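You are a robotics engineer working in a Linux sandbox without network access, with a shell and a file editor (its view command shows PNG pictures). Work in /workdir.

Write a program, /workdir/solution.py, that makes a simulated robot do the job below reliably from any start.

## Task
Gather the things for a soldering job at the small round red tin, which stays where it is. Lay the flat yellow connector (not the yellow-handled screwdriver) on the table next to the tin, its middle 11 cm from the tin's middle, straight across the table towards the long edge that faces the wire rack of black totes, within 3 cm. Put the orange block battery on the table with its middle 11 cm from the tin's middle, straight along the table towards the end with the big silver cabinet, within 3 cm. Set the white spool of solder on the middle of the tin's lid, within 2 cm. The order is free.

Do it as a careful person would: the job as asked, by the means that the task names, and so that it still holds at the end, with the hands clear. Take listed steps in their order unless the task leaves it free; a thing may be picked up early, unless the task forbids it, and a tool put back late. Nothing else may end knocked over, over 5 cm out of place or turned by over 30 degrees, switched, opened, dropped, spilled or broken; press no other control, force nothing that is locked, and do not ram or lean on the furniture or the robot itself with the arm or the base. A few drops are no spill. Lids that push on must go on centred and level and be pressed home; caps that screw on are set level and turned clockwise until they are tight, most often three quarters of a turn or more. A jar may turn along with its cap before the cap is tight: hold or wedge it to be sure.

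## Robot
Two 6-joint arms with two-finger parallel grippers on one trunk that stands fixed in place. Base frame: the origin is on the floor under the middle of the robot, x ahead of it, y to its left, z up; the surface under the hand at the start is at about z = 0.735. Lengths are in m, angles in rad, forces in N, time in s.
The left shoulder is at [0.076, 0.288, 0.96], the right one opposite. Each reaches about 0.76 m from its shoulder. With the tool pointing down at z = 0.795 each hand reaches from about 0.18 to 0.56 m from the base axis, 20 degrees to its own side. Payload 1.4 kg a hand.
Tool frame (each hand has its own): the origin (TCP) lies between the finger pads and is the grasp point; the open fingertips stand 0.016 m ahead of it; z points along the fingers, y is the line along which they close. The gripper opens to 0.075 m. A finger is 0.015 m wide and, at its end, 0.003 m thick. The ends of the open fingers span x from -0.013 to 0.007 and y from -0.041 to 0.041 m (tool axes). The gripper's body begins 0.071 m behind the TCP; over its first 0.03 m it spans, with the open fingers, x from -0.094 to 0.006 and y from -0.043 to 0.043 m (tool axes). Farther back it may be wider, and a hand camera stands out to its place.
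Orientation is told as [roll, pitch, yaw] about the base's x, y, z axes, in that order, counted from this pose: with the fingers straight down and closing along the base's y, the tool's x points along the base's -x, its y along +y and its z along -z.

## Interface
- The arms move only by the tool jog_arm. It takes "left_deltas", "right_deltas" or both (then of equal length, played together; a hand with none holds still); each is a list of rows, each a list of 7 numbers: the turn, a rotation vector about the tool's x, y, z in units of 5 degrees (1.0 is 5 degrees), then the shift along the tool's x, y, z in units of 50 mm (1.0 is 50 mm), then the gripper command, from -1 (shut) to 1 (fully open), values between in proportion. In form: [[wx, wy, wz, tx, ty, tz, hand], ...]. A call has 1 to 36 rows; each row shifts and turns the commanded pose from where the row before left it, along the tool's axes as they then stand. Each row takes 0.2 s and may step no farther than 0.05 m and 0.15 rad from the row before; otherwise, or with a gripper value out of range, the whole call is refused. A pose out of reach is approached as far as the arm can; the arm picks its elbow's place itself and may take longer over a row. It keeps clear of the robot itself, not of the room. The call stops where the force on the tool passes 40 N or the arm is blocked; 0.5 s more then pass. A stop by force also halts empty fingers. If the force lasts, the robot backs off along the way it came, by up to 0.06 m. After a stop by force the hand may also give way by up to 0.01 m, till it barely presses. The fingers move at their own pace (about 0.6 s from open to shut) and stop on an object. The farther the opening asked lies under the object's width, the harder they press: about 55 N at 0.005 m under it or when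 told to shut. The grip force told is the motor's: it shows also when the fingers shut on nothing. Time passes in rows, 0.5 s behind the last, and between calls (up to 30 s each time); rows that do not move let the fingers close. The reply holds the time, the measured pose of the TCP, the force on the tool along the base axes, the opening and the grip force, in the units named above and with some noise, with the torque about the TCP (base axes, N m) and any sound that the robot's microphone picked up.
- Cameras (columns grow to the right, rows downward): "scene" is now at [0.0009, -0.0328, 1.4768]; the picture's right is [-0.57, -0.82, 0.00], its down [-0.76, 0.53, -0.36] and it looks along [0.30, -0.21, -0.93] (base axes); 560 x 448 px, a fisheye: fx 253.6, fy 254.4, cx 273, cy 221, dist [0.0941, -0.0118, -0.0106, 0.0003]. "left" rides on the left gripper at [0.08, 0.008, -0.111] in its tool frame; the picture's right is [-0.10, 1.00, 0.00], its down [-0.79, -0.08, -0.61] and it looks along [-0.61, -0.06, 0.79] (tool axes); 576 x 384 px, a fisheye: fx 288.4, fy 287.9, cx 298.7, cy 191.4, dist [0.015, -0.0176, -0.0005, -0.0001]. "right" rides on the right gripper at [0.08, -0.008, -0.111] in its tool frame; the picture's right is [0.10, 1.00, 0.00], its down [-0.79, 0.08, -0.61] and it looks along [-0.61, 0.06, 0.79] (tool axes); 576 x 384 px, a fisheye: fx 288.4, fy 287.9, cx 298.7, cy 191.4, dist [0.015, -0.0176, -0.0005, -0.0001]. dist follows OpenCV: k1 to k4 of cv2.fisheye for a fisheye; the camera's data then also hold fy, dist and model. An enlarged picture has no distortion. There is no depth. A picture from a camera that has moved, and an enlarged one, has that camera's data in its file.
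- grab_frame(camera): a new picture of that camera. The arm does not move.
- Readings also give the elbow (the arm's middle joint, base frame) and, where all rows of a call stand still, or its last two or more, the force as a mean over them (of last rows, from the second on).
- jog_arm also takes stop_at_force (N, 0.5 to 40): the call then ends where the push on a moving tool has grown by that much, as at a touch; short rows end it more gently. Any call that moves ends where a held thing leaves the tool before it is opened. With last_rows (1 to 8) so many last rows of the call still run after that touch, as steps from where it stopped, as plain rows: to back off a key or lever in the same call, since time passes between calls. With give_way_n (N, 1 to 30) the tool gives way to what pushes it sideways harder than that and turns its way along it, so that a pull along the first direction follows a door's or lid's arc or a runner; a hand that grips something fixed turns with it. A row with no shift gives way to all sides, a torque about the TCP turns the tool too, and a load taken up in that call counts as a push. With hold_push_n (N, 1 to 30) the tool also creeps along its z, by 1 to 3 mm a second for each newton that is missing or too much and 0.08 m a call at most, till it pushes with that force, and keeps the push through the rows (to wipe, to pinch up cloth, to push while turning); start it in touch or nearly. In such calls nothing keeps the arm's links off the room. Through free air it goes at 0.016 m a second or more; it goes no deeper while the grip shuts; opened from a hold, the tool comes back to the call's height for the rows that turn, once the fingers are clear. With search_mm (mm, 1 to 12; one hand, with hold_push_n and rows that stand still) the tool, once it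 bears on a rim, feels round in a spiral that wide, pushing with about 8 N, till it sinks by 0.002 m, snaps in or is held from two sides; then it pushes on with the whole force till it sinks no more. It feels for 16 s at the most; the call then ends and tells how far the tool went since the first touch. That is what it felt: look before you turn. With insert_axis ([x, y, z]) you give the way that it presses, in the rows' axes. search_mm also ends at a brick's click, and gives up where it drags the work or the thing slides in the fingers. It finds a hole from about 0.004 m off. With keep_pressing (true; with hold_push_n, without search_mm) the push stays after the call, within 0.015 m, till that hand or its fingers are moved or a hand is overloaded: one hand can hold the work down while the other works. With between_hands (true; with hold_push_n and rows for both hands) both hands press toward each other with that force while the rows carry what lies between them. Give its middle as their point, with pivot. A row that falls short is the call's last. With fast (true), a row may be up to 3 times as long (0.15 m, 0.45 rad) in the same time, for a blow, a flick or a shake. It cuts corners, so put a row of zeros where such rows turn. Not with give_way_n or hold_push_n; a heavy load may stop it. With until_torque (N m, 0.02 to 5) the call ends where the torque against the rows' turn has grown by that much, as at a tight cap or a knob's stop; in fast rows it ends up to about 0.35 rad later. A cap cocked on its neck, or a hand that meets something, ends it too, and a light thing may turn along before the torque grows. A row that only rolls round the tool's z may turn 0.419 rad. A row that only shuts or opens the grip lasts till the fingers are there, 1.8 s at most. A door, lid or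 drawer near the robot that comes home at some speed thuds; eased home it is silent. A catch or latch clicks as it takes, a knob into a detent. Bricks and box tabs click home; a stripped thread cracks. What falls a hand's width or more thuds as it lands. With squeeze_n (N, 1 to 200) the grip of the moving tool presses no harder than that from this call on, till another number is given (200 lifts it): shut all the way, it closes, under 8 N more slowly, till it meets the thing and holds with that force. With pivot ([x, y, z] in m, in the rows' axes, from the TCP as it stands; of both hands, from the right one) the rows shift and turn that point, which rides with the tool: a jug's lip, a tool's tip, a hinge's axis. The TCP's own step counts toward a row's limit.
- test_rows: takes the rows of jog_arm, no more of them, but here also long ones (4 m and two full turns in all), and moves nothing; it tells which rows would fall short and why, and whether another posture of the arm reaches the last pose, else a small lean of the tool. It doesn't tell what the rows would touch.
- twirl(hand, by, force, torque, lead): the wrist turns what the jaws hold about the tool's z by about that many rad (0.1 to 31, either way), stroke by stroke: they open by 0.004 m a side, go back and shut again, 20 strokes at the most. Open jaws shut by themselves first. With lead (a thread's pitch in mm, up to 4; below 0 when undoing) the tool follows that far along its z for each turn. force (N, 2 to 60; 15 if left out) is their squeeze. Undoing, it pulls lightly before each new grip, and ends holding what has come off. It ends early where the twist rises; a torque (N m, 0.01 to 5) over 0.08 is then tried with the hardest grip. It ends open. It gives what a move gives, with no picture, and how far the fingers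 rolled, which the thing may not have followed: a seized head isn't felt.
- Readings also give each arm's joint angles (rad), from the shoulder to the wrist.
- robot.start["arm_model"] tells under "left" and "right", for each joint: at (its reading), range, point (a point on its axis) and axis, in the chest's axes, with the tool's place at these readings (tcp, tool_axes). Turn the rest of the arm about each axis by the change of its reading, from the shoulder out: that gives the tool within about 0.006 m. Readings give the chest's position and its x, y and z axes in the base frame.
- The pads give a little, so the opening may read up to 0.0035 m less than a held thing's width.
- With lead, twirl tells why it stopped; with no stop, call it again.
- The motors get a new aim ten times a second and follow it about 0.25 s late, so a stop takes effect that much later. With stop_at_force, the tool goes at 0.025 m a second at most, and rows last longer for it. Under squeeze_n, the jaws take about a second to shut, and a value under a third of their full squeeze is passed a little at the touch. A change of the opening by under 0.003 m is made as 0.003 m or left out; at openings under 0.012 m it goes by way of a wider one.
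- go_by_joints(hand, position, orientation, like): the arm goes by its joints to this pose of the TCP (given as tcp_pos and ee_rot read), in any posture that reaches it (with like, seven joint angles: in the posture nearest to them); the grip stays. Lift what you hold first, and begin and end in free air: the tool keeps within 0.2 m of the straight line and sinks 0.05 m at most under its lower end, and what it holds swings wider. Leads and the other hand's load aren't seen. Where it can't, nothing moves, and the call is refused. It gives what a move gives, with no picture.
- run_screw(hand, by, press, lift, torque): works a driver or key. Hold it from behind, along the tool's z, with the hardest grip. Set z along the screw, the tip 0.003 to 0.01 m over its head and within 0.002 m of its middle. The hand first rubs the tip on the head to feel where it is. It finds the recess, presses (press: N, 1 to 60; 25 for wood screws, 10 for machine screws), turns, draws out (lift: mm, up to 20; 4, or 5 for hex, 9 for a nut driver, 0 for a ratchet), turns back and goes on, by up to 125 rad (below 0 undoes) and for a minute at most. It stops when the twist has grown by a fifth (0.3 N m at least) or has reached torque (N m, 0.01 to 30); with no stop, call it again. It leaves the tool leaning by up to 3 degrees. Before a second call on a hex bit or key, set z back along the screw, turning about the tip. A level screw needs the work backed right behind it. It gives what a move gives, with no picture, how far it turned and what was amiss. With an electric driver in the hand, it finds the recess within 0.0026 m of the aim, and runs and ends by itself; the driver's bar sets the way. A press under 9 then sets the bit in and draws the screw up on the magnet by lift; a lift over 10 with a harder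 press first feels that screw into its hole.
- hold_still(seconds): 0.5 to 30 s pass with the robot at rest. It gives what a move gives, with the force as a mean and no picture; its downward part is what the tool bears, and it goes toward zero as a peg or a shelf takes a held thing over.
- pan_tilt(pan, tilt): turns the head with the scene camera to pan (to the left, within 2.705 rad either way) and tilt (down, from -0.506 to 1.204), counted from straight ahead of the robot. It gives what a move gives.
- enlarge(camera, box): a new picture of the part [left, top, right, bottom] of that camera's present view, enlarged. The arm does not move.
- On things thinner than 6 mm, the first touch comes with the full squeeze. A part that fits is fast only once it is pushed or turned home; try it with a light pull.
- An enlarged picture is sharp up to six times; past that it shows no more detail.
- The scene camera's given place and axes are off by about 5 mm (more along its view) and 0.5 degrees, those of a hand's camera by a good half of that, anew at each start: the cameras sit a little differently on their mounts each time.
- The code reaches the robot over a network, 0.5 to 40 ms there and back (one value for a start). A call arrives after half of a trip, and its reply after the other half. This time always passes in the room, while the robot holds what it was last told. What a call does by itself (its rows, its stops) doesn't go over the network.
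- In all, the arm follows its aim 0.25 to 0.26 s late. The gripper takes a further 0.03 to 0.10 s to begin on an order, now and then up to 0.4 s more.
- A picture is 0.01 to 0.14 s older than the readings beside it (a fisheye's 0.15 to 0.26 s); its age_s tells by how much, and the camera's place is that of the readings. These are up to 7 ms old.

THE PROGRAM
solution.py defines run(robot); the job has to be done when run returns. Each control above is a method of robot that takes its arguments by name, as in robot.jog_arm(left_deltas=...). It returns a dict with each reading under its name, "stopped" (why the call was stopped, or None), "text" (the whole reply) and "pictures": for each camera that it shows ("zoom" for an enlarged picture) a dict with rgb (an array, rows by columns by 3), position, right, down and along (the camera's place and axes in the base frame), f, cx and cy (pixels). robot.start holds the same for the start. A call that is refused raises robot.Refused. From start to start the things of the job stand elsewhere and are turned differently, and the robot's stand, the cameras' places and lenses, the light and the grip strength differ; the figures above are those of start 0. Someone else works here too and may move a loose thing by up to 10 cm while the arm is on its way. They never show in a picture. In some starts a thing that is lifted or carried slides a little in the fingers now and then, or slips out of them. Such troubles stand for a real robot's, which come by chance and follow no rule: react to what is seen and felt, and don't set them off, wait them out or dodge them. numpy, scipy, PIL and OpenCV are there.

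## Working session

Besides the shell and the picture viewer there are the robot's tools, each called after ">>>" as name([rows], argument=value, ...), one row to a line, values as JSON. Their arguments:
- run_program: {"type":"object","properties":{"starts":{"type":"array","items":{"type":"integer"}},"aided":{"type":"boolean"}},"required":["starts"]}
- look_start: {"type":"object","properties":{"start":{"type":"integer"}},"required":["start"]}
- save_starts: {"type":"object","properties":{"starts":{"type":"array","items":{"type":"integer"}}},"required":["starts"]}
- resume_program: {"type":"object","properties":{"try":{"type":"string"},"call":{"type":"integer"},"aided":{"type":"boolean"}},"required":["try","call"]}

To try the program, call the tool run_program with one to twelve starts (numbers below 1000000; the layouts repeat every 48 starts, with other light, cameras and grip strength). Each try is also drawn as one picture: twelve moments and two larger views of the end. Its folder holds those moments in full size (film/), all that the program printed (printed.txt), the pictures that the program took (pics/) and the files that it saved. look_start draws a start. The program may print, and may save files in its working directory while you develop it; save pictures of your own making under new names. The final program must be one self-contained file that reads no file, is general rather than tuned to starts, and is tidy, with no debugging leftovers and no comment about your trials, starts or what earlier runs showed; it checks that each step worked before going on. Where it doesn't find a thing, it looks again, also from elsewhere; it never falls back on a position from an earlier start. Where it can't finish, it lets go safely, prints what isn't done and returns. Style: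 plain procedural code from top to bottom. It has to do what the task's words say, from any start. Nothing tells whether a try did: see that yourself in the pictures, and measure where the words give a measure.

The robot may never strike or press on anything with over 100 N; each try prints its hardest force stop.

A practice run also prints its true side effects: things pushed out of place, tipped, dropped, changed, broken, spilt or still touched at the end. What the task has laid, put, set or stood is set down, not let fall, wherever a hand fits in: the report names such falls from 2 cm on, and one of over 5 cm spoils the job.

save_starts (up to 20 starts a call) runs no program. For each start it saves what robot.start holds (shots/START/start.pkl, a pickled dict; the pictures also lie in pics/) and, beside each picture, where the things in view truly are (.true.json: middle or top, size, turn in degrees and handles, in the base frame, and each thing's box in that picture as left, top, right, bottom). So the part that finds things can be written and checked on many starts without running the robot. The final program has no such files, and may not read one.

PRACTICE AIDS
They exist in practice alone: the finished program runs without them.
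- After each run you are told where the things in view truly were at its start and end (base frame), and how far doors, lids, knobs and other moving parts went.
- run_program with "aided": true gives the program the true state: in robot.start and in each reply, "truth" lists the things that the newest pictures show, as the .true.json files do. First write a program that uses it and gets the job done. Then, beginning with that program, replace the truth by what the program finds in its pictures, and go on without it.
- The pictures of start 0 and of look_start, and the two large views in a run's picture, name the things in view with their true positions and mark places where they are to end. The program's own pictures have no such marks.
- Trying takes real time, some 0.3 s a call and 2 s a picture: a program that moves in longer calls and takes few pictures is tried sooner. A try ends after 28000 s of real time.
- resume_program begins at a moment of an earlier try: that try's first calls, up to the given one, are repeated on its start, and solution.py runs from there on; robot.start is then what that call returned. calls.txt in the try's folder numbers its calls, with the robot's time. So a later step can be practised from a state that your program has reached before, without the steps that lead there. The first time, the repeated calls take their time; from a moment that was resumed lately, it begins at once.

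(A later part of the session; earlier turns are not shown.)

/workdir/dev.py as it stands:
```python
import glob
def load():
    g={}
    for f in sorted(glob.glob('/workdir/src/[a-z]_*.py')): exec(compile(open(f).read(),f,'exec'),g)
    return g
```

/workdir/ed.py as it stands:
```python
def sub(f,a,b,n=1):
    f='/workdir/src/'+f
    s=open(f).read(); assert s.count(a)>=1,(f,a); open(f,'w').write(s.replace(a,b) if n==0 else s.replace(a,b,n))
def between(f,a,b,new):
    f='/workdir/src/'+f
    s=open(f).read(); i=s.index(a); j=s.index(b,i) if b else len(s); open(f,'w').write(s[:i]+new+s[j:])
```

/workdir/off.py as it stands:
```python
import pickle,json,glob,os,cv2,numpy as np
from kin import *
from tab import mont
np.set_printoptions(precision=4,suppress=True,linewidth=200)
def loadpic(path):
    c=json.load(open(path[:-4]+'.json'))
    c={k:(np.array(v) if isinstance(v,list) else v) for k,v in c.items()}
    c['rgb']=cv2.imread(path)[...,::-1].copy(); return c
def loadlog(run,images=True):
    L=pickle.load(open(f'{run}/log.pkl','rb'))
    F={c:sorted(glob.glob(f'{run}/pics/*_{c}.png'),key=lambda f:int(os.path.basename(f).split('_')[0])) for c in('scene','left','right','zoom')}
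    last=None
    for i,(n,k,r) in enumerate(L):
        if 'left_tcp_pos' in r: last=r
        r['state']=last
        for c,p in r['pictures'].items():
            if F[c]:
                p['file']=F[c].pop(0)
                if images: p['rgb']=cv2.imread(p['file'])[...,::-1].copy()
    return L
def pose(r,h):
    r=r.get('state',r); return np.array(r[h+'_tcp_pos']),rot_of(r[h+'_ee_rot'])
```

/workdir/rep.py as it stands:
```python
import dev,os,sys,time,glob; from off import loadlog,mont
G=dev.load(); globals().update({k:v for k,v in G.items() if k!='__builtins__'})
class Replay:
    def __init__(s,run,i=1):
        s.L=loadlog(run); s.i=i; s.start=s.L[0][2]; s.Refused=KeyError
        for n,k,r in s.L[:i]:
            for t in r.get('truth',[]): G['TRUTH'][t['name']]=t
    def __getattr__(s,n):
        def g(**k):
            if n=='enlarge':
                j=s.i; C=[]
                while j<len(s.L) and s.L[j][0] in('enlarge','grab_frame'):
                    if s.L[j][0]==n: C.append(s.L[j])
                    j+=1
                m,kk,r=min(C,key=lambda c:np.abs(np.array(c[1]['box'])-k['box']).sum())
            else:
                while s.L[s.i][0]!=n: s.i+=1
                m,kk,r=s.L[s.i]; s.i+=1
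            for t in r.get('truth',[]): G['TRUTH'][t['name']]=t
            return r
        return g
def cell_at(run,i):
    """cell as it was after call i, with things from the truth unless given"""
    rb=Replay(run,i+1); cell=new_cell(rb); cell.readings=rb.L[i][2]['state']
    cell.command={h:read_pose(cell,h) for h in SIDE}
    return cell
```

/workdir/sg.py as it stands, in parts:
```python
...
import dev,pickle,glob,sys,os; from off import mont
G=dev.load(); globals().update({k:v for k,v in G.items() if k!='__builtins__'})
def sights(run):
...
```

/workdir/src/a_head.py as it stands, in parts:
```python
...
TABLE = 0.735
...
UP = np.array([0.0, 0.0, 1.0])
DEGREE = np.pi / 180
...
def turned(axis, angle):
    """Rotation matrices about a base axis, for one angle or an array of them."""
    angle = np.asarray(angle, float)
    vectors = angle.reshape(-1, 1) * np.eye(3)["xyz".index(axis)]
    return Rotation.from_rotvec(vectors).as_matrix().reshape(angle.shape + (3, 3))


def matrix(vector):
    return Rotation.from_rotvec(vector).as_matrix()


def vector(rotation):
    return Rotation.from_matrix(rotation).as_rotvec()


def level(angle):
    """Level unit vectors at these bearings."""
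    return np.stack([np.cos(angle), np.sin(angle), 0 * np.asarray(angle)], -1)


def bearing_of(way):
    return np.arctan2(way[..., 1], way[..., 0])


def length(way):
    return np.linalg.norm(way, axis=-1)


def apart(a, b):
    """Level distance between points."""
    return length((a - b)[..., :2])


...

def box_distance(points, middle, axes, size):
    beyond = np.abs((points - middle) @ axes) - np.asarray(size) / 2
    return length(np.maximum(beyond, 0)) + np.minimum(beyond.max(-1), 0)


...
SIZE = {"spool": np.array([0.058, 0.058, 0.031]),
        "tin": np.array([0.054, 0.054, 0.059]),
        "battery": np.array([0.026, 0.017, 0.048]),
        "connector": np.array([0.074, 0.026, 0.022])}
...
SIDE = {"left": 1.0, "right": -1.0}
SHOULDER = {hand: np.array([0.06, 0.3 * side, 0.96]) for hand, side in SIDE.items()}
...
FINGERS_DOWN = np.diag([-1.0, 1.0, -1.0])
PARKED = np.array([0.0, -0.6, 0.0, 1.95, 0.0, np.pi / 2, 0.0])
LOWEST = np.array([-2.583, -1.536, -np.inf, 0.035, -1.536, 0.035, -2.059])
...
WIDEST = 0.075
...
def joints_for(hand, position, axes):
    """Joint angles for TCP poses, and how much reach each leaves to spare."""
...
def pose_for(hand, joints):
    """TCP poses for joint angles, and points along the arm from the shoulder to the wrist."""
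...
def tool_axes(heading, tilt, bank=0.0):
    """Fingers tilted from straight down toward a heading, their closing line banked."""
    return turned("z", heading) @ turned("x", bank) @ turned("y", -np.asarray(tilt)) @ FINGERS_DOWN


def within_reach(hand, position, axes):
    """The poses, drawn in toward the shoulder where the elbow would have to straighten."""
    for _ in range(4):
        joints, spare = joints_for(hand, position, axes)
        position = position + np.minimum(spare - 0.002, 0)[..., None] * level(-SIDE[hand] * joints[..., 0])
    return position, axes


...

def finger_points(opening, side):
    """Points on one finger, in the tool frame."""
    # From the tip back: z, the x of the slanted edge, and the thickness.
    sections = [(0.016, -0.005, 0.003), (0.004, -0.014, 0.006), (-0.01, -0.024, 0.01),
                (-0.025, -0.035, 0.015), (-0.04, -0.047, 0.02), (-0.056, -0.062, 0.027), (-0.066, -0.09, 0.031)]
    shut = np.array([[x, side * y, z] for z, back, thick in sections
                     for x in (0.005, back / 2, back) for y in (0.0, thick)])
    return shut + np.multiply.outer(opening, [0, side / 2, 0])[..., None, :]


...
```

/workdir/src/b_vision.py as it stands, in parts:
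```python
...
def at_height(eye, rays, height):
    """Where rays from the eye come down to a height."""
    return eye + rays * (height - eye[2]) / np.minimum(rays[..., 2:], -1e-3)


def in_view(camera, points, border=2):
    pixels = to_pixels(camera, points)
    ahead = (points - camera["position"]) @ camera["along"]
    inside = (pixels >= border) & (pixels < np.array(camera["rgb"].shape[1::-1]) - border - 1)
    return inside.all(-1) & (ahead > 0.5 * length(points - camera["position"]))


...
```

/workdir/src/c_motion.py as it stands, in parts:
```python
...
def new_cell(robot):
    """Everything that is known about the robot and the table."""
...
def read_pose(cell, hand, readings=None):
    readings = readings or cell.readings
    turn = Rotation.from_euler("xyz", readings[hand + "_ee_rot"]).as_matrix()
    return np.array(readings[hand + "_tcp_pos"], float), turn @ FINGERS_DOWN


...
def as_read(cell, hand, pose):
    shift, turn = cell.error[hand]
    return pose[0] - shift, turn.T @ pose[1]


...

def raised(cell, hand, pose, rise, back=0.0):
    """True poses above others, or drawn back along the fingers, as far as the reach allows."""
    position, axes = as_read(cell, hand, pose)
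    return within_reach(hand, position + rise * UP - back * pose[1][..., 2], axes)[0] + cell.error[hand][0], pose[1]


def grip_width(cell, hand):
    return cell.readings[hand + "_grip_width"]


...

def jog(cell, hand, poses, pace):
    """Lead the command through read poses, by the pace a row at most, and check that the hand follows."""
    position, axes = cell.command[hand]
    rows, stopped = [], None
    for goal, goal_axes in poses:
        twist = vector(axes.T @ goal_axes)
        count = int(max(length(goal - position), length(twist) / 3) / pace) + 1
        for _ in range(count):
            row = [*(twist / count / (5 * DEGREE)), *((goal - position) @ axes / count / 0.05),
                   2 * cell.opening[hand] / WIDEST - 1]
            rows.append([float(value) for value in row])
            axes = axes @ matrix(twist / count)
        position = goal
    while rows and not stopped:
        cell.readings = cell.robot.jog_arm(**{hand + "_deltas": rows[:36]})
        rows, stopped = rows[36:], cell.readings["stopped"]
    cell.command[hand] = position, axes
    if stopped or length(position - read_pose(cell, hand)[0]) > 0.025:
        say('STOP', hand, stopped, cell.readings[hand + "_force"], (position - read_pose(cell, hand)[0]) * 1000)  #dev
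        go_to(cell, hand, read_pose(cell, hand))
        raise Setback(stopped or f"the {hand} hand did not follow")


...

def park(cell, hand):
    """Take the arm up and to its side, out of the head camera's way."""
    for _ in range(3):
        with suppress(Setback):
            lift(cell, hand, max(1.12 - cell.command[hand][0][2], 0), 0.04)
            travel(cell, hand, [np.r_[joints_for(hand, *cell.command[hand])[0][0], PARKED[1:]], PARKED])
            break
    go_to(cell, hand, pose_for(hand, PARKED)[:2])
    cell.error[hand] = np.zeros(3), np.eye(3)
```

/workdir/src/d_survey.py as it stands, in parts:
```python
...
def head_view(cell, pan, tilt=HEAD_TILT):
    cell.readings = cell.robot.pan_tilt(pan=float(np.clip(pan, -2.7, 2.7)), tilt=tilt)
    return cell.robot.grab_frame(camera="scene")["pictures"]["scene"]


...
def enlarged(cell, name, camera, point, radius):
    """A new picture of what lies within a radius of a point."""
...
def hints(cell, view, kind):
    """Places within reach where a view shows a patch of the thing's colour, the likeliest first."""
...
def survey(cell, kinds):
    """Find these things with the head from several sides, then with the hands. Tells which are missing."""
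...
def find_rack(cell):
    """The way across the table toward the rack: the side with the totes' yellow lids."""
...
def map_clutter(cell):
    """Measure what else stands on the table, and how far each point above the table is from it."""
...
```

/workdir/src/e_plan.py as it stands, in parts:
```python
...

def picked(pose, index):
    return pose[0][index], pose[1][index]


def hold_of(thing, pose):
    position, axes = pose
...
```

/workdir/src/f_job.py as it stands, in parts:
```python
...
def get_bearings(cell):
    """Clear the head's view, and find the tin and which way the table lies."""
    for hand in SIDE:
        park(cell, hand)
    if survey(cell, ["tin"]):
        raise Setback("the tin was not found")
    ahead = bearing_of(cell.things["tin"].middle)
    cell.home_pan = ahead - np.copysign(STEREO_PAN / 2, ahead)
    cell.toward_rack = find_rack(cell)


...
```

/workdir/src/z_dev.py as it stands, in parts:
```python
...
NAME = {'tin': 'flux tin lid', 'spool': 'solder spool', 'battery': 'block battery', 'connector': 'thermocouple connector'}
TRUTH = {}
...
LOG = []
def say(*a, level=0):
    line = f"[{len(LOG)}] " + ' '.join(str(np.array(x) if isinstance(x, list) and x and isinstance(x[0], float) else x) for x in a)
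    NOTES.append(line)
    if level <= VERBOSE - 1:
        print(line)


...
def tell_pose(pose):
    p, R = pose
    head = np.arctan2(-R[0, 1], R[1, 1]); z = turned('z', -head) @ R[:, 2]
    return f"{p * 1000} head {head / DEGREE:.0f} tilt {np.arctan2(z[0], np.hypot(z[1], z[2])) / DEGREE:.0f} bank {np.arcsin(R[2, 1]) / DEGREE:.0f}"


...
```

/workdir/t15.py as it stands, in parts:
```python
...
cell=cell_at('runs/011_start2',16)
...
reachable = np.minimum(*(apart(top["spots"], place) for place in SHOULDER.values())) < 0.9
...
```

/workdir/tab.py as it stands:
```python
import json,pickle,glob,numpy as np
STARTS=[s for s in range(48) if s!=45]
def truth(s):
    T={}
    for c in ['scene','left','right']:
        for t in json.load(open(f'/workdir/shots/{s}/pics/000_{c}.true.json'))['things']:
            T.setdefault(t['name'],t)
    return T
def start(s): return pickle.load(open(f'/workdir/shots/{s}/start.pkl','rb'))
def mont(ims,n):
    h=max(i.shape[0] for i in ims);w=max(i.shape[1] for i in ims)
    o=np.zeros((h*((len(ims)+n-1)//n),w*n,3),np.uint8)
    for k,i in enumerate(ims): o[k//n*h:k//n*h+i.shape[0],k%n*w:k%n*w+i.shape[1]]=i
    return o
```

View /workdir/pics/a.jpg

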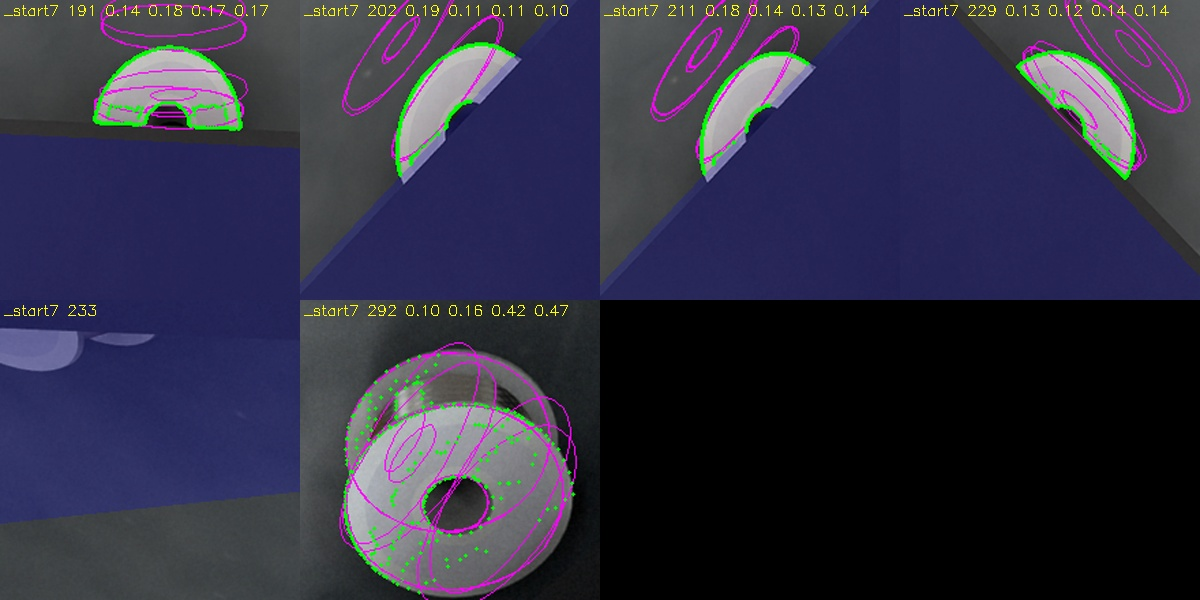

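```bash
cd /workdir && python - <<'E'
from off import loadlog
import numpy as np
L=loadlog('runs/012_start6',False); last=None
for i,(n,k,r) in enumerate(L):
    for t in r.get('truth',[]):
        if t['name']=='flux tin' :
            c=tuple(t['centre'])
            if c!=last: print(i,n,c); last=c
E
grep -v "park lead\|warp\|  off \|saw tin 0 \|find scene.* \(1.0\|0.9[0-9]*\)$\|  hold " runs/012_start6/notes.txt | awk -F'[][]' '$2>=170 && $2<=300' | cut -c1-210 | head -60; echo; awk -F'[][]' '$2>=292 && $2<=305' runs/012_start4/notes.txt | cut -c1-210
```

```text
0 start (0.41, -0.1, 0.763)
216 jog_arm (0.38, -0.107, 0.767)
217 jog_arm (0.385, -0.106, 0.763)
333 jog_arm (0.376, -0.107, 0.763)
336 jog_arm (0.377, -0.115, 0.763)
[177] plan connector right cost 7.4 (place 0.9) [689.1 -56.6 756.1] head 2 tilt 45 bank 10 pad [-22.2  -0.    8. ] open 54 gaps [ 9.5 14.  27.7] spare 5 -> [ 507.7 -131.6  756.1] head 66 tilt 45 bank 10
[180]   saw connector 1.0 [ 4.9  2.6 19.2  2.  -4.9  0.4 -1.2 -0.7  0.2]
[180]   error [ 4.9  2.6 19.2] [ 2.  -4.9  0.4]
[180] plan connector right cost 10.8 (place 1.0) [687.8 -57.3 755.7] head 2 tilt 48 bank 10 pad [-22.2   0.    8. ] open 54 gaps [ 7.6 12.2 20.1] spare 2 -> [ 508.1 -131.2  760.3] head 66 tilt 44 bank 10
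[183]   saw connector 0.98 [-10.2  -2.5   5.    1.2  -0.1  -0.4   2.6   1.1   1.5]
[183]   error [-5.3  0.1 24.3] [ 3.2 -5.  -0.1]
[184]    ease [-62.5 -12.8  58.1] [ 1.7 -0.6 -1.7] lead [-2.1  1.  -6.9] [ 1.2 -0.2  0.9]
[185]    ease [-1.5  3.  -0.8] [-0.5 -0.1 -0.6] lead [-0.6 -2.  -6. ] [-11.7  -4.8   2.7]
[186]    ease [-0.1 -0.9 -0.5] [-0.1  0.1  0. ] lead [-0.5 -1.1 -5.5] [5.2 3.2 0.1]
[188]   saw connector 0 False
[188]   error [-5.3  0.1 24.3] [ 3.2 -5.  -0.1]
[188] SETBACK the connector is not where it was
[209] plan connector right cost 8.1 (place 0.9) [688.9 -56.9 756.1] head 2 tilt 45 bank 10 pad [-22.2   0.    8. ] open 54 gaps [ 9.6 14.2 27.7] spare 5 -> [ 507.7 -131.6  756.1] head 66 tilt 45 bank 10
[212]   saw connector 0.99 [ 2.6  2.3 18.6  2.4 -5.3  0.3 -0.7 -0.4 -0.2]
[212]   error [ 2.6  2.3 18.6] [ 2.4 -5.3  0.3]
[212] plan connector right cost 11.7 (place 1.0) [682.8 -55.8 755.7] head 2 tilt 48 bank 10 pad [-27.8  -0.    8. ] open 54 gaps [ 9.4  9.7 20.1] spare 2 -> [ 504.6 -135.5  760.7] head 66 tilt 44 bank 10
[215]   saw connector 1.0 [-7.4 -1.3  4.6  0.7  0.  -0.4  1.8  0.9  2.7]
[215]   error [-4.8  1.  23.2] [ 3.1 -5.3 -0.2]
[216]    ease [-57.1  -8.2  58.6] [ 1.1 -0.7 -3. ] lead [-4.  -0.  -7.9] [-1.9 -0.7  1.2]
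[217]    ease [-3.7  0.2 -4.3] [-0.4  0.2 -0.9] lead [-0.4 -0.2 -3.6] [-6.4 -1.8  1.1]
[218]    ease [0.1 1.  1.3] [-0.3 -0.   0.2] lead [-0.5 -1.1 -4.9] [ 0.2  1.4 -0.1]
[220]   saw connector 1.0 [-2.1 -0.7 -1.1 -0.2  0.3  0.1  0.5  0.2 -0.8]
[220]   error [-6.9  0.3 22.2] [ 2.9 -5.  -0.1]
[220]    ease [-35.4  -8.7   9.8] [-0.5  0.2  1.2] lead [-0.5 -0.9 -4.8] [-3.2 -0.6  1.1]
[221] STOP right stopped in row 7 (right hand): the arm was blocked; the commanded pose is now the measured one [10.9  4.2 -3.9] [13.1  2.5 25.4]
[222] SETBACK stopped in row 7 (right hand): the arm was blocked; the commanded pose is now the measured one
[247] plan connector right cost 13.7 (place 5.8) [688.9 -56.9 756.1] head 2 tilt 45 bank 10 pad [-22.2  -0.    8. ] open 54 gaps [ 8.9 15.7 27.7] spare 5 -> [ 497.1 -141.3  765.3] head 96 tilt 37 bank 10
[247] plan battery right cost 0.5 (place 0.0) [ 420.5 -219.3  766.7] head 32 tilt 15 bank 0 pad [0. 0. 2.] open 56 gaps [61.3 36.  98.8] spare 182 -> [ 385.3 -227.2  766.7] head 30 tilt 15 bank 0
[250]   saw battery 1.0 [ 1.5 -2.1  9.3  1.8 -6.1 -0.4  0.7  2.   1.7]
[251]   saw tin 0.85 [ 0.5 -4.2 10.3  2.1 -6.5 -0.2  0.   0.   0. ]
[251]   both 0.85 [-0.3 -3.8 10.5  1.9 -6.4 -0.7  0.5  1.1  1.3]
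[251]   error [-0.3 -3.8 10.5] [ 1.9 -6.4 -0.7]
[251] plan battery right cost 0.6 (place 0.0) [ 420.6 -218.6  766.1] head 34 tilt 21 bank 0 pad [0. 0. 2.] open 56 gaps [62.9 35.6 95.2] spare 177 -> [ 384.8 -227.5  766.1] head 30 tilt 21 bank 0
[252]    ease [-12.2 -11.8  83.9] [-1.3 -1.9 -2.4] lead [ 1.2  1.2 -3.3] [0.2 0.1 1.2]
[253]    ease [ 2.  -2.2  0.8] [-0.5  0.1 -0.2] lead [-0.8  3.4 -4.1] [-3.8 -0.4  0.7]
[255]   saw battery 1.0 [ 0.7 -1.  -0.6 -0.3  0.3 -0.1 -0.2  0.3  0.2]
[256]   saw tin 0.95 [ 0.5 -1.8 -0.2 -0.  -0.1 -0.1  0.   0.   0. ]
[256]   both 0.95 [ 0.5 -1.8 -0.1 -0.1  0.  -0.1  0.3  0.1  0.3]
[256]   error [ 0.1 -5.6 10.3] [ 1.9 -6.4 -0.9]
[256]    ease [-11.2 -12.7  22.7] [-0.6  0.1 -0.6] lead [-0.8  3.1 -4.1] [-1.  -0.3  1. ]
[257]    ease [-3.5  1.4 -2.8] [-0.3  0.6  0.5] lead [ 2.8  1.6 -1.4] [-4.5 -1.   0.5]
[258]    ease [-0.8  1.3 -2. ] [0.2 0.1 0.5] lead [3.6 0.3 0.6] [-3.7 -0.4  0. ]
[259]    ease [-0.4  0.9 -1.8] [0.1 0.  0.1] lead [ 4.  -0.6  2.4] [-1.4 -0.2 -0.6]
[259]    ease [-4.9 -2.1 32.2] [0.1 0.  0.1] lead [ 4.  -0.6  2.4] [-1.4 -0.2 -0.6]
[260]    ease [ 2.5 -0.6  4.3] [ 0.2 -0.3 -0.1] lead [ 1.5  0.  -2. ] [-2.7  0.   1.7]
[261]    ease [4.3 0.3 2.3] [ 0.4 -0.9 -0.1] lead [-2.8 -0.3 -4.3] [ 0.3 -0.1  2.1]
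[262]    ease [ 0.   0.2 -2.6] [ 0.2  0.2 -0.2] lead [-2.8 -0.5 -1.7] [-2.1 -0.6  1.6]
[264]   saw battery 1.0 [ 0.3  0.9 -0.  -0.2  0.6 -0.  -0.1 -0.2  0.2]
[264]   error [ 0.4 -4.7 10.3] [ 1.6 -5.8 -0.9]
[264]    ease [ 0.3  1.3 -2.6] [-0.   0.8 -0.4] lead [-2.8 -0.5 -1.7] [-1.3 -0.6  1. ]
[265]    ease [-1.8 -0.1 -4.3] [-0.3  0.8 -0.1] lead [-1.  -0.4  2.6] [ 1.2  0.1 -0.6]
[266]    ease [-1.1 -0.4 -2.4] [-0.2  0.5 -0.1] lead [ 0.1 -0.   5. ] [ 2.8  0.7 -1.4]
[267]    ease [ 0.2 -0.7  1.4] [-0.1 -0.1 -0.1] lead [-0.1  0.7  3.6] [ 3.7  0.6 -1.2]
[268]   grip 0.0252 55.4
[271]   held at [ 423.9 -217.9  795.1] yaw 124  err [ 5.9 -8.9] trueyaw 124.0 dz 0.1 tilt 0 truetilt 0
[271]   placing 0.05 [ 383.6 -226.2  768.1] head 30 tilt 21 bank -0
[274]   saw tin 0.74 [-0.6  0.2 -0.2  0.5 -0.5  0.1  0.   0.   0. ]
[274]   error [-0.2 -4.5 10.1] [ 2.1 -6.3 -0.8]
[276]   held at [ 388.2 -224.5  815.2] yaw 120  err [ 5.2 -8.5] trueyaw 119.0 dz 0.2 tilt 0 truetilt 1
[276]   placing 0.02 [ 383.5 -226.   767.7] head 30 tilt 21 bank -0

[292] warp [-7  6] [ 1.  -0.  -7.1  0.   1.   1.5]
[292] plan connector left cost 9.9 (place 1.0) [683.3 -28.4 754.9] head -13 tilt 54 bank -10 pad [-22.2  -0.    8. ] open 54 gaps [20.7  3.4  4.2] spare 2 -> [504.8 -75.5 759.4] head -60 tilt 50 bank -10
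[295]   saw connector 1.0 [  0.8   0.6 -11.2   2.8   1.1   0.1   0.    0.5   0.3]
[295]   saw tin 0 False
[295]   error [  0.8   0.6 -11.2] [2.8 1.1 0.1]
[295] plan connector left cost 8.2 (place 0.9) [677.8 -27.8 755.3] head -5 tilt 51 bank -10 pad [-27.8   0.    8. ] open 54 gaps [21.7  4.3 12.5] spare 4 -> [506.8 -68.6 760.3] head -62 tilt 47 bank -10
[296]    ease [-48.7  24.7  31.6] [ 2.3 -1.8 -8.1] lead [ 1.6  1.8 -5.1] [-2.4  1.9  1.9]
[297]    ease [3.  1.9 2.3] [-0.  -0.9  0.2] lead [-1.4 -0.2 -7.3] [-12.    8.1   2.5]
[298]    ease [1.3 1.4 1. ] [-0.2 -0.3  0.4] lead [-2.8 -1.6 -8.3] [-4.2  4.4  1.6]
[300]   saw connector 1.0 [ 1.   4.1  0.5  0.   0.3  0.5 -0.2 -0.9  0.2]
[300]   saw tin 0 False
[300]   error [  1.8   4.7 -10.7] [2.9 1.5 0.6]
[300]    ease [-31.8  14.6   9.4] [-0.2 -0.   0.7] lead [-2.8 -1.6 -8.3] [-5.2  2.2  0.9]
[301]    ease [ 0.5 -1.3  0.5] [-0.2  0.4  0.4] lead [-3.3 -0.3 -8.8] [-15.8   8.9   3.5]
[301]    ease [-11.    1.3  29.8] [-0.2  0.4  0.4] lead [-3.3 -0.3 -8.8] [-15.8   8.9   3.5]
[302]    ease [ 0.7 -5.3  8.5] [-0.8 -1.2 -0.1] lead [ -4.    5.1 -17.2] [-13.    7.    3.4]
[303] STOP left None [-8.1  3.8  3. ] [ -6.4   9.1 -24.3]
[304] SETBACK the left hand did not follow
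```

```bash
cd /workdir && python - <<'E'
from off import loadlog
import numpy as np
np.set_printoptions(precision=3,suppress=True,linewidth=200)
for run,h,rg in (('012_start6','right',range(210,223)),('012_start4','left',range(296,305))):
    L=loadlog('runs/'+run,False)
    for i in rg:
        n,k,r=L[i]
        if h+'_tcp_pos' in r: print(i,n,len(k.get(h+'_deltas',[])),np.array(r[h+'_tcp_pos']),np.array(r[h+'_joint angles']),np.array(r[h+'_force']),r['stopped'] and r['stopped'][:60], [l for l in r['text'].split('\n') if 'short' in l or 'reach' in l or 'sound' in l or 'heard' in l][:2])
        for t in r.get('truth',[]):
            if t['name'] in('flux tin','solder spool') and n!='x': print('      ',t['name'],t['centre'],t['tilt'])
E
cat > solution.py <<'E'
def run(robot):
    r=robot.pan_tilt(pan=-0.9,tilt=0.85)
    robot.grab_frame(camera="scene")
    robot.enlarge(camera="scene",box=[60,110,260,310])
    robot.grab_frame(camera="left")
E
```

```text
210 hold_still 0 [ 0.598 -0.075  0.849] [0.407 0.789 0.    1.422 0.136 1.705 0.375] [-3.4 -1.5  1.2] None []
       solder spool [0.41, -0.098, 0.81] 0
       flux tin [0.41, -0.1, 0.763] 0
       solder spool [0.41, -0.098, 0.81] 0
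       flux tin [0.41, -0.1, 0.763] 0
212 jog_arm 2 [ 0.588 -0.076  0.831] [0.422 0.808 0.    1.445 0.138 1.749 0.391] [-3.  -2.8  0.7] None []
       solder spool [0.41, -0.098, 0.81] 0
       flux tin [0.41, -0.1, 0.763] 0
213 hold_still 0 [ 0.588 -0.076  0.831] [0.422 0.808 0.    1.445 0.138 1.747 0.391] [-1.8 -1.2  1.3] None []
       solder spool [0.41, -0.098, 0.81] 0
       flux tin [0.41, -0.1, 0.763] 0
       solder spool [0.41, -0.098, 0.81] 0
       flux tin [0.41, -0.1, 0.763] 0
215 jog_arm 1 [ 0.588 -0.076  0.831] [0.422 0.808 0.    1.445 0.138 1.747 0.391] [-1.9 -0.7  1.2] None []
       solder spool [0.41, -0.098, 0.81] 0
       flux tin [0.41, -0.1, 0.763] 0
216 jog_arm 14 [ 0.642 -0.068  0.768] [0.394 1.152 0.    1.037 0.216 1.71  0.332] [-6.4 -1.8  1.1] None []
       solder spool [0.455, -0.104, 0.761] 24
       flux tin [0.38, -0.107, 0.767] 11
217 jog_arm 1 [ 0.645 -0.067  0.773] [0.389 1.157 0.    1.007 0.239 1.695 0.316] [ 0.2  1.4 -0.1] None []
       solder spool [0.439, -0.099, 0.75] 0
       flux tin [0.385, -0.106, 0.763] 0
218 hold_still 0 [ 0.645 -0.067  0.773] [0.389 1.157 0.    1.007 0.239 1.695 0.316] [-3.2 -0.6  1.1] None []
       solder spool [0.439, -0.099, 0.75] 0
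       flux tin [0.385, -0.106, 0.763] 0
       solder spool [0.439, -0.099, 0.75] 0
       flux tin [0.385, -0.106, 0.763] 0
220 jog_arm 7 [ 0.667 -0.062  0.733] [0.384 1.52  0.    0.394 0.553 1.693 0.321] [10.9  4.2 -3.9] stopped in row 7 (right hand): the arm was blocked; the comm []
       solder spool [0.439, -0.099, 0.75] 0
       flux tin [0.385, -0.106, 0.763] 0
221 go_by_joints 0 [ 0.664 -0.064  0.727] [0.382 1.517 0.    0.421 0.543 1.693 0.319] [ 9.4  4.6 -2.5] None []
       solder spool [0.439, -0.099, 0.75] 0
       flux tin [0.385, -0.106, 0.763] 0
222 jog_arm 8 [ 0.669 -0.06   0.823] [0.386 1.353 0.    0.393 0.686 1.693 0.319] [ 6.6  2.5 -0.1] None []
       solder spool [0.439, -0.099, 0.75] 0
       flux tin [0.385, -0.106, 0.763] 0
296 jog_arm 11 [ 0.634 -0.016  0.806] [ 0.532  1.094  0.     1.124 -0.007  1.796  0.436] [-12.    8.1   2.5] None []
       solder spool [0.416, -0.097, 0.81] 0
       flux tin [0.41, -0.1, 0.763] 0
297 jog_arm 1 [ 0.632 -0.016  0.805] [0.532 1.094 0.    1.122 0.003 1.792 0.447] [-4.2  4.4  1.6] None []
       solder spool [0.416, -0.097, 0.81] 0
       flux tin [0.41, -0.1, 0.763] 0
298 hold_still 0 [ 0.632 -0.016  0.805] [0.532 1.094 0.    1.122 0.003 1.792 0.447] [-5.2  2.2  0.9] None []
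       solder spool [0.416, -0.097, 0.81] 0
       flux tin [0.41, -0.1, 0.763] 0
       solder spool [0.416, -0.097, 0.81] 0
       flux tin [0.41, -0.1, 0.763] 0
300 jog_arm 7 [ 0.665 -0.032  0.796] [0.527 1.325 0.    0.688 0.213 1.782 0.442] [-15.8   8.9   3.5] None []
       solder spool [0.416, -0.097, 0.81] 0
       flux tin [0.41, -0.1, 0.763] 0
301 jog_arm 6 [ 0.676 -0.039  0.774] [0.525 1.463 0.    0.513 0.218 1.778 0.433] [-13.    7.    3.4] None []
       solder spool [0.416, -0.097, 0.81] 0
       flux tin [0.41, -0.1, 0.763] 0
302 jog_arm 2 [ 0.678 -0.038  0.773] [0.522 1.473 0.    0.499 0.22  1.775 0.429] [-8.1  3.8  3. ] None []
       solder spool [0.416, -0.097, 0.81] 0
       flux tin [0.41, -0.1, 0.763] 0
303 go_by_joints 0 [ 0.68  -0.04   0.774] [0.524 1.475 0.    0.499 0.202 1.775 0.431] [ 3.4 -1.6 -1.9] None []
       solder spool [0.416, -0.097, 0.81] 0
       flux tin [0.41, -0.1, 0.763] 0
304 jog_arm 8 [ 0.676 -0.036  0.842] [0.522 1.361 0.    0.443 0.394 1.773 0.429] [ 9.5 -5.1 -1.3] None []
       solder spool [0.416, -0.097, 0.81] 0
       flux tin [0.41, -0.1, 0.763] 0
```

>>> resume_program(try="012_start4", call=303, aided=true)

```text
start 4: the program ran to its end; ended at 434 s after 4 calls; force stops 0; side effects: none; picture: runs/013_start4/film.png
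truly, at the start (base frame, m): thermocouple connector middle [0.72, -0.038, 0.746], turned -104.0 degrees; work table top [0.59, -0.2, 0.735], turned -90.0 degrees; block battery middle [0.378, 0.054, 0.759], turned -69.0 degrees; solder spool middle [0.31, -0.133, 0.75], turned -164.0 degrees; flux tin lid middle [0.41, -0.1, 0.788], turned -90.0 degrees; flux tin middle [0.41, -0.1, 0.763], turned -90.0 degrees; rubber grommet middle [0.379, 0.275, 0.738], turned -90.0 degrees; splice connector middle [0.325, 0.32, 0.74], turned -70.0 degrees; motor connector middle [0.525, -0.314, 0.745], turned -90.0 degrees; data plug middle [0.526, 0.235, 0.739], turned -90.0 degrees; usb cable middle [0.461, 0.325, 0.737]; power adapter middle [0.606, 0.052, 0.749], turned 60.0 degrees; laptop lid middle [0.408, 0.467, 0.871], turned to 107.0 degrees (shut 0.0, open 135.0); stepper motor middle [0.63, -0.055, 0.764], turned -80.0 degrees; usb plug middle [0.658, 0.11, 0.738], turned -80.0 degrees; blower rotor middle [0.225, 0.442, 1.144], turned to 0.0 degrees (shut 0.0, open 360.0)
truly, at the end (base frame, m): thermocouple connector middle [0.72, -0.038, 0.746], turned -104.0 degrees; work table top [0.59, -0.2, 0.735], turned -90.0 degrees; block battery middle [0.414, -0.211, 0.759], turned -70.0 degrees; solder spool middle [0.416, -0.097, 0.81], turned -162.0 degrees; flux tin lid middle [0.41, -0.1, 0.788], turned -90.0 degrees; stepper motor middle [0.628, -0.056, 0.764], turned -83.0 degrees; power adapter middle [0.606, 0.052, 0.749], turned 60.0 degrees; flux tin middle [0.41, -0.1, 0.763], turned -90.0 degrees; motor connector middle [0.525, -0.314, 0.745], turned -90.0 degrees; screwdriver middle [0.639, -0.403, 0.747], turned -160.0 degrees; usb cable middle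 [0.461, 0.325, 0.737]
truly, parts that move: laptop lid turns from 0 (shut) to 135 (open) degrees: 107 at the start, 107 to 107 on the way, 107 at the end; blower rotor turns from 0 (shut) to 360 (open) degrees: 0 at the start, 0 to 0 on the way, 0 at the end; carton lid turns from 0 (shut) to 150 (open) degrees: -0 at the start, -0 to -0 on the way, -0 at the end
```

```bash
cd /workdir && ls runs/013_start4/pics | tail -8; python - <<'E'
import glob,cv2,numpy as np
from tab import mont
import os
F=sorted(glob.glob('/workdir/runs/013_start4/pics/*.png'),key=lambda f:int(os.path.basename(f).split('_')[0]))[-3:]
print(F); ims=[cv2.imread(f) for f in F]; cv2.imwrite('/workdir/pics/a.jpg',mont(ims[1:],2))
E
```

```text
339_scene.json
339_scene.png
340_zoom.json
340_zoom.png
341_left.json
341_left.png
['/workdir/runs/013_start4/pics/339_scene.png', '/workdir/runs/013_start4/pics/340_zoom.png', '/workdir/runs/013_start4/pics/341_left.png']
```

View /workdir/pics/a.jpg

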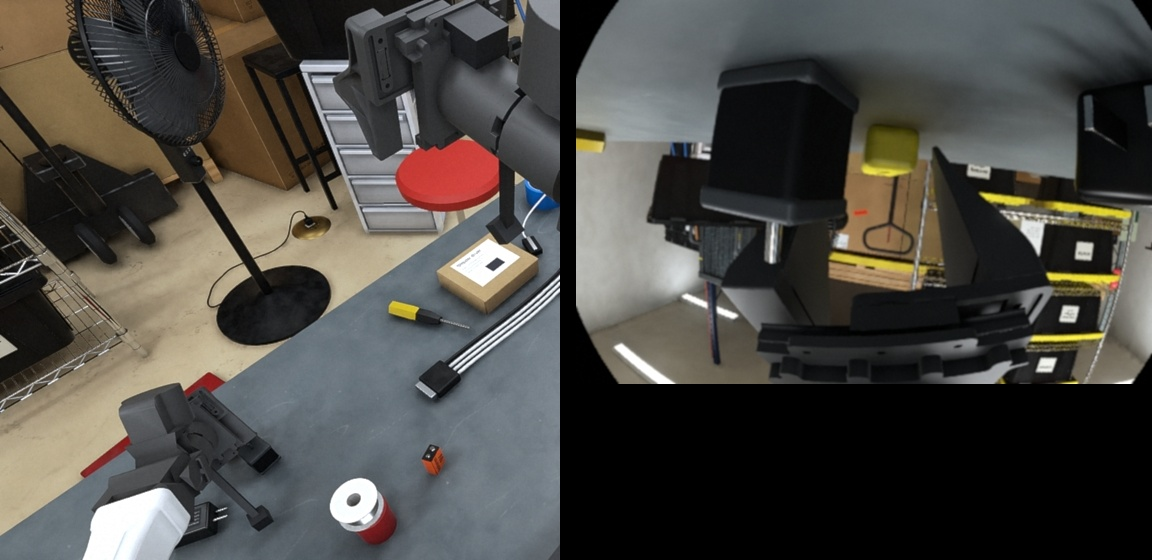

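```bash
cd /workdir && cat > t16.py <<'E'
from rep import *
import tab,sys,pickle
for run in sys.argv[1:]:
    s=int(run.split('start')[1]); rb=Replay('runs/'+run); cell=new_cell(rb)
    L=rb.L; i=[i for i,(n,k,r) in enumerate(L) if n=='pan_tilt'][0]; rb.i=i; cell.readings=L[i-1][2]['state']; cell.command={h:read_pose(cell,h) for h in SIDE}
    survey(cell,['tin']); ahead=bearing_of(cell.things['tin'].middle); cell.home_pan=ahead-np.copysign(.6,ahead); cell.toward_rack=find_rack(cell)
    survey(cell,SIZE); map_clutter(cell)
    T=tab.truth(s%48); c=cell.things['connector']; tc=np.array(T['thermocouple connector']['centre']); y=np.radians(T['thermocouple connector']['yaw']+90)
    off=c.middle-(tc-0.0045*level(y)); print(run,'offset',off*1000)
    st=np.array(T['stepper motor']['centre'])+off; tops=cell.clutter.tops; near=tops[np.abs(tops-st)[:,:2].max(1)<.036]
    H=np.zeros((15,15),int)
    for p in near: H[int(round((p[0]-st[0])/.005))+7,int(round((p[1]-st[1])/.005))+7]=(p[2]-TABLE)*1000
    print(H[::-1,::-1])
E
python t16.py 012_start4 012_start6 012_start0; rm -f dbg_*
```

```text
012_start4 offset [-2.9  1.6  0. ]
[[ 0  0  0  0  0  0  0  0  0  0  0  0  0  0  0]
 [ 0  0  0  0  0  0  0  0  0  0  0  0  0  0  0]
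 [ 0  0  0  0  0  0  0  0  0  0  0  0  0  0  0]
 [ 0  0  0  0  0  0  0  0  0  0  0  0  0  0  0]
 [ 0  0  0  0  0 35 37 35  0  0  0  0  0  0  0]
 [ 0  0  0  0 37 40 44 47 47 46 42  0  0  0  0]
 [ 0  0  0  0 43 45 47 49 49 48 46  0  0  0  0]
 [ 0  0  0 42 44 47 52 53 55 49 47 41  0  0  0]
 [ 0  0  0  0 45 47 53 53 55 47 41 41  0  0  0]
 [ 0  0  0  0 47 50 53 53 50 47 41 40  0  0  0]
 [ 0  0  0  0 45 50 53 53 50 40 40  0  0  0  0]
 [ 0  0  0  0 40 45 53 50 34 23  0  0  0  0  0]
 [ 0  0  0  0  0 40 40 34  0  0  0  0  0  0  0]
 [ 0  0  0  0  0  0 34  0  0  0  0  0  0  0  0]
 [ 0  0  0  0  0  0  0  0  0  0  0  0  0  0  0]]
012_start6 offset [ 9.6 -7.5  0. ]
[[ 0  0  0  0  0  0  0  0  0  0  0  0  0  0  0]
 [ 0  0  0  0  0  0  0  0  0  0  0  0  0  0  0]
 [ 0  0  0  0  0  0  0  0  0  0  0  0  0  0  0]
 [ 0  0  0  0  0  0  0  0  0  0  0  0  0  0  0]
 [ 0  0  0  0  0  0  0  0  0  0  0  0  0  0  0]
 [ 0  0  0  0  0  0  0  0 44 44  0  0  0  0  0]
 [ 0  0  0 35 40 47 50 50 50 46 45  0  0  0  0]
 [ 0  0  0 40 46 49 50 51 51 50 46  0  0  0  0]
 [ 0  0  0 37 46 49 54 59 51 51 46  0  0  0  0]
 [ 0  0  0  9 46 49 54 59 56 51 47  0  0  0  0]
 [ 0  0  0  9 46 50 54 56 56 48 47 46  0  0  0]
 [ 0  0  0  8 48 54 59 59 56 48 47 46  0  0  0]
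 [ 0  0  0  0 48 54 59 59 59 48 46  0  0  0  0]
 [ 0  0  0  0  0 48 59 59 47 39  0  0  0  0  0]
 [ 0  0  0  0  0  0  0  0  0  0  0  0  0  0  0]]
012_start0 offset [-9.2  4.6  0. ]
[[ 0  0  0  0  0  0  0  0  0  0  0  0  0  0  0]
 [ 0  0  0  0  0  0  0  0  0  0  0  0  0  0  0]
 [ 0  0  0  0  0  0  0  0  0  0  0  0  0  0  0]
 [ 0  0  0  0  0  0  0  0  0  0  0  0  0  0  0]
 [ 0  0  0  0 39 40  0  0  0 40  0  0  0  0  0]
 [ 0  0  0 32 40 42 46 47 47 42 40  0  0  0  0]
 [ 0  0  0 32 40 46 47 54 50 46 40  0  0  0  0]
 [ 0  0  0  0 40 46 47 54 48 41 40  0  0  0  0]
 [ 0  0  0  0 40 46 47 47 45 41 40 39  0  0  0]
 [ 0  0  0  0 40 44 47 47 45 40 40 34  0  0  0]
 [ 0  0  0  0 39 40 44 44 39 39 34  0  0  0  0]
 [ 0  0  0  0 39 39 39 39 39 34  0  0  0  0  0]
 [ 0  0  0  0  0 39 39 34  0  0  0  0  0  0  0]
 [ 0  0  0  0  0  0  0  0  0  0  0  0  0  0  0]
 [ 0  0  0  0  0  0  0  0  0  0  0  0  0  0  0]]
```

```bash
cd /workdir && python - <<'E'
import tab,numpy as np,dev
G=dev.load(); globals().update({k:v for k,v in G.items() if k!='__builtins__'})
import matplotlib; matplotlib.use('Agg'); import matplotlib.pyplot as plt
fig,ax=plt.subplots(1,2,figsize=(12,6.5))
col={'tin':'r','spool':'k','battery':'orange','connector':'y'}
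for s in tab.STARTS:
    T=tab.truth(s); a=ax[int(T['flux tin lid']['yaw']==-45)]
    for k,n in NAME.items():
        if n in T: c=T[n]['centre']; a.plot(-c[1],c[0],'o',color=col[k],ms=4); (k!='tin') and a.text(-c[1],c[0],str(s),fontsize=7)
eye=np.array([0.03,0,1.48])
for a in ax:
    for h in SIDE:
        for P,c in ((PARKED,'b'),(np.array([0,0,0,1.35,0,np.pi/2,0]),'g'),(np.array([-.3,-.2,0,1.55,0,np.pi/2,0]),'m')):
            l=np.r_[[SHOULDER[h]],pose_for(h,P)[2]]; q=at_height(eye,l-eye,TABLE); a.plot(-q[:,1],q[:,0],c)
            for p,z in zip(q[:3],l[:3,2]): a.add_patch(plt.Circle((-p[1],p[0]),.04*(1.48-.735)/(1.48-z),fill=False,color=c))
    a.plot([-.41,-.41,.41,.41],[-.07,.15,.15,-.07],'gray'); a.set_xlim(-.8,.5); a.set_ylim(-.1,.85); a.set_aspect('equal'); a.grid()
plt.tight_layout(); plt.savefig('pics/a.png',dpi=95)
E
```

```text
Traceback (most recent call last):
  File "<stdin>", line 3, in <module>
ModuleNotFoundError: No module named 'matplotlib'
```

View /workdir/pics/a.png

```text
The path /workdir/pics/a.png does not exist. Please provide a valid path.
```

```bash
cd /workdir && python - <<'E'
import tab,numpy as np,dev,cv2
G=dev.load(); globals().update({k:v for k,v in G.items() if k!='__builtins__'})
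ims=[np.full((560,700,3),255,np.uint8) for _ in range(2)]
P=lambda c:(int(420-c[1]*560),int(500-c[0]*560))
col={'tin':(0,0,255),'spool':(0,0,0),'battery':(0,128,255),'connector':(0,190,190)}
for s in tab.STARTS:
    T=tab.truth(s); a=ims[int(T['flux tin lid']['yaw']==-45)]
    for k,n in NAME.items():
        if n in T: c=T[n]['centre']; cv2.circle(a,P(c),3,col[k],-1); (k!='tin') and cv2.putText(a,str(s),P(c),0,.32,col[k])
eye=np.array([0.03,0,1.48])
for a in ims:
    for h in SIDE:
        for Q,c in ((PARKED,(255,0,0)),(np.array([0,0,0,1.35,0,np.pi/2,0]),(0,160,0))):
            l=np.r_[[SHOULDER[h]],pose_for(h,Q)[2]]; q=at_height(eye,l-eye,TABLE)
            for p,z in zip(q[:3],l[:3,2]): cv2.circle(a,P(p),int(560*.04*(1.48-.735)/(1.48-z)),c,1)
    cv2.rectangle(a,P((.15,.41)),P((-.07,-.41)),(128,128,128))
cv2.imwrite('pics/a.png',np.hstack(ims))
E
```

```text
(no output)
```

View /workdir/pics/a.png

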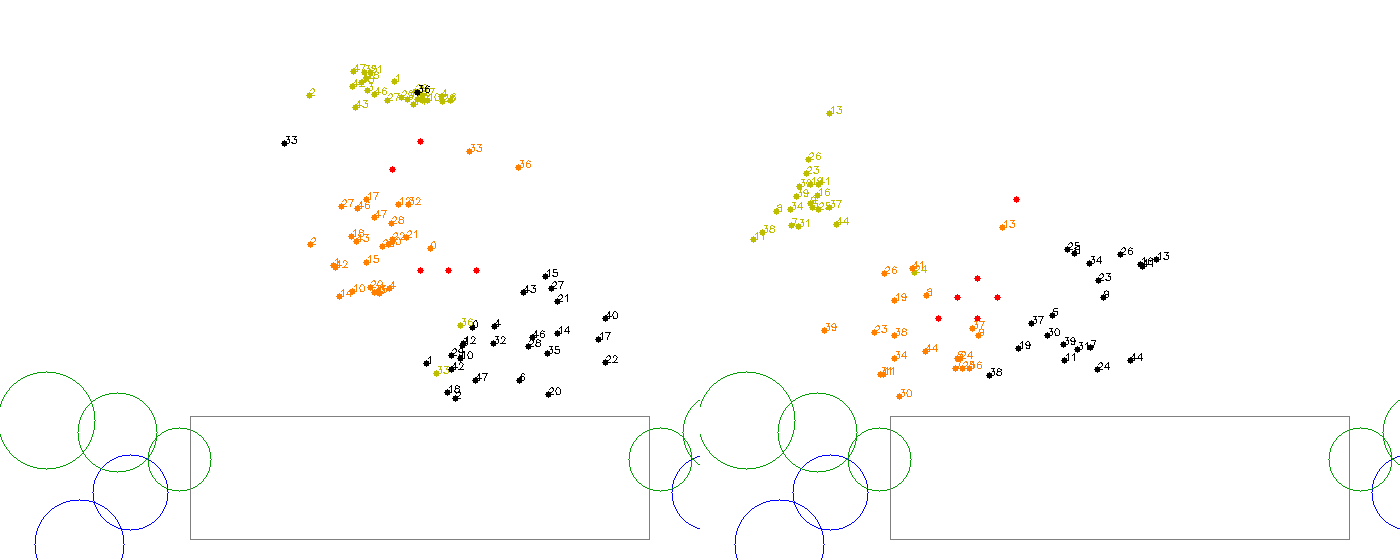

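```bash
cd /workdir && python - <<'E'
from ed import *
sub('a_head.py','PARKED = np.array([0.0, -0.6, 0.0, 1.95, 0.0, np.pi / 2, 0.0])','PARKED = np.array([0.0, -0.05, 0.0, 1.3, 0.0, np.pi / 2, 0.0])\nINWARD = 0.4')
sub('a_head.py','''def box_distance(''','''def picked(pose, index):
    return pose[0][index], pose[1][index]


def box_distance(''')
sub('e_plan.py','''def picked(pose, index):
    return pose[0][index], pose[1][index]


''','')
sub('a_head.py','''def finger_points(''','''def straight_path(hand, start, end, pace):
    """TCP poses on the straight way to an end, spaced by the pace, and closer where a joint has far to turn."""
    twist = vector(start[1].T @ end[1])
    parts = np.linspace(0, 1, 201)[:, None]
    way = start[0] + parts * (end[0] - start[0]), start[1] @ matrix(parts * twist)
    turning = np.abs(np.diff(joints_for(hand, *way)[0], axis=0)).max(1)
    effort = np.maximum(max(length(end[0] - start[0]), length(twist) / 3, 1e-6) / 200, turning / 5).cumsum()
    marks = np.linspace(0, effort[-1], int(effort[-1] / pace) + 2)[1:]
    return picked(way, 1 + np.searchsorted(effort, marks).clip(0, 199))


def finger_points(''')
between('c_motion.py','def raised(','def grip_width','''def reachable(cell, hand, pose):
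    """True poses as near to these as the reach allows."""
    return within_reach(hand, *as_read(cell, hand, pose))[0] + cell.error[hand][0], pose[1]


def raised(cell, hand, pose, rise):
    return reachable(cell, hand, (pose[0] + rise * UP, pose[1]))


def backed(cell, hand, pose, back):
    """True poses drawn back along the fingers, and swung toward upright about the TCP's place the farther they are."""
    along = pose[1][..., 2]
    axes = matrix(np.cross(UP, along) * back / 0.3) @ pose[1]
    return reachable(cell, hand, (pose[0] - back * axes[..., 2], axes))


''')
between('c_motion.py','def jog(','    while rows and not stopped','''def jog(cell, hand, poses, pace):
    """Lead the command through read poses, by the pace a row at most, and check that the hand follows."""
    position, axes = cell.command[hand]
    rows, stopped = [], None
    for pose in poses:
        for goal, goal_axes in zip(*straight_path(hand, (position, axes), pose, pace)):
            row = [*(vector(axes.T @ goal_axes) / (5 * DEGREE)), *((goal - position) @ axes / 0.05),
                   2 * cell.opening[hand] / WIDEST - 1]
            rows.append([float(value) for value in row])
            position, axes = goal, goal_axes
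''')
sub('c_motion.py','''def park(cell, hand):''','''def swing_in(cell, hand):
    """Swing the hand level toward the robot's middle, away from tall things that may stand beside or over it."""
    position, axes = cell.command[hand]
    offset = position - SHOULDER[hand]
    angle = -SIDE[hand] * max(SIDE[hand] * bearing_of(offset) + INWARD, 0)
    with suppress(Setback):
        jog(cell, hand, [(SHOULDER[hand] + turn @ offset, axes) for turn in turned("z", np.linspace(0, angle, 8))], 0.02)


def park(cell, hand):''')
sub('f_job.py','''    for hand in SIDE:
        park(cell, hand)
    if survey''','''    for hand in sorted(SIDE, key=lambda hand: abs(cell.command[hand][0][1])):
        swing_in(cell, hand)
        park(cell, hand)
    if survey''')
E
cat > x_data.py <<'E'
def run(robot):
    cell = new_cell(robot)
    get_bearings(cell)
    tin = np.array(TRUTH['flux tin']['centre']); data = []
    for pan in cell.home_pan, -np.copysign(0.8, cell.home_pan):
        view = head_view(cell, pan)
        for kind in SIZE:
            true = np.array(TRUTH[NAME[kind]]['centre'])
            hs = hints(cell, view, kind)
            rank = [i for i, h in enumerate(hs) if apart(h, true) < 0.05]
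            say('hint', kind, round(pan, 2), rank, len(hs))
            places = [(hs[rank[0]] if rank else true, True)] + [(h, False) for h in hs if apart(h, true) >= 0.05][:2 if pan == cell.home_pan else 1]
            for place, real in places:
                if in_view(view, place):
                    enlarged(cell, "scene", view, place, 0.1)
                    data.append((len(LOG) - 1, kind, place, real, rank))
    pickle.dump((data, dict(TRUTH)), open('data.pkl', 'wb'))
E
python - <<'E'
import dev,numpy as np
G=dev.load(); globals().update({k:v for k,v in G.items() if k!='__builtins__'})
cell=SimpleNamespace(error={h:(np.zeros(3),np.eye(3)) for h in SIDE})
for t in 48,20,-36:
    p=(np.array([.68,-.05,.756]),tool_axes(.3,t*DEGREE))
    print(t,[tell_pose(backed(cell,'right',p,b)) for b in (0,.06,.13)])
E
python build.py dev x_data.py
```

```text
48 ['[680. -50. 756.] head 17 tilt 48 bank 0', '[643.6 -61.3 802.3] head 17 tilt 39 bank 0', '[609.6 -72.8 869.1] head 17 tilt 30 bank 0']
20 ['[592.1 -85.7 756. ] head 17 tilt 20 bank 0', '[569.  -93.6 813.7] head 17 tilt 16 bank -0', '[ 533.2 -107.2  883.4] head 17 tilt 12 bank 0']
-36 ['[ 389.2 -162.6  756. ] head 17 tilt -36 bank 0', '[ 409.2 -156.6  808.3] head 17 tilt -29 bank -0', '[ 421.9 -153.   877. ] head 17 tilt -21 bank 0']
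1582 lines
```

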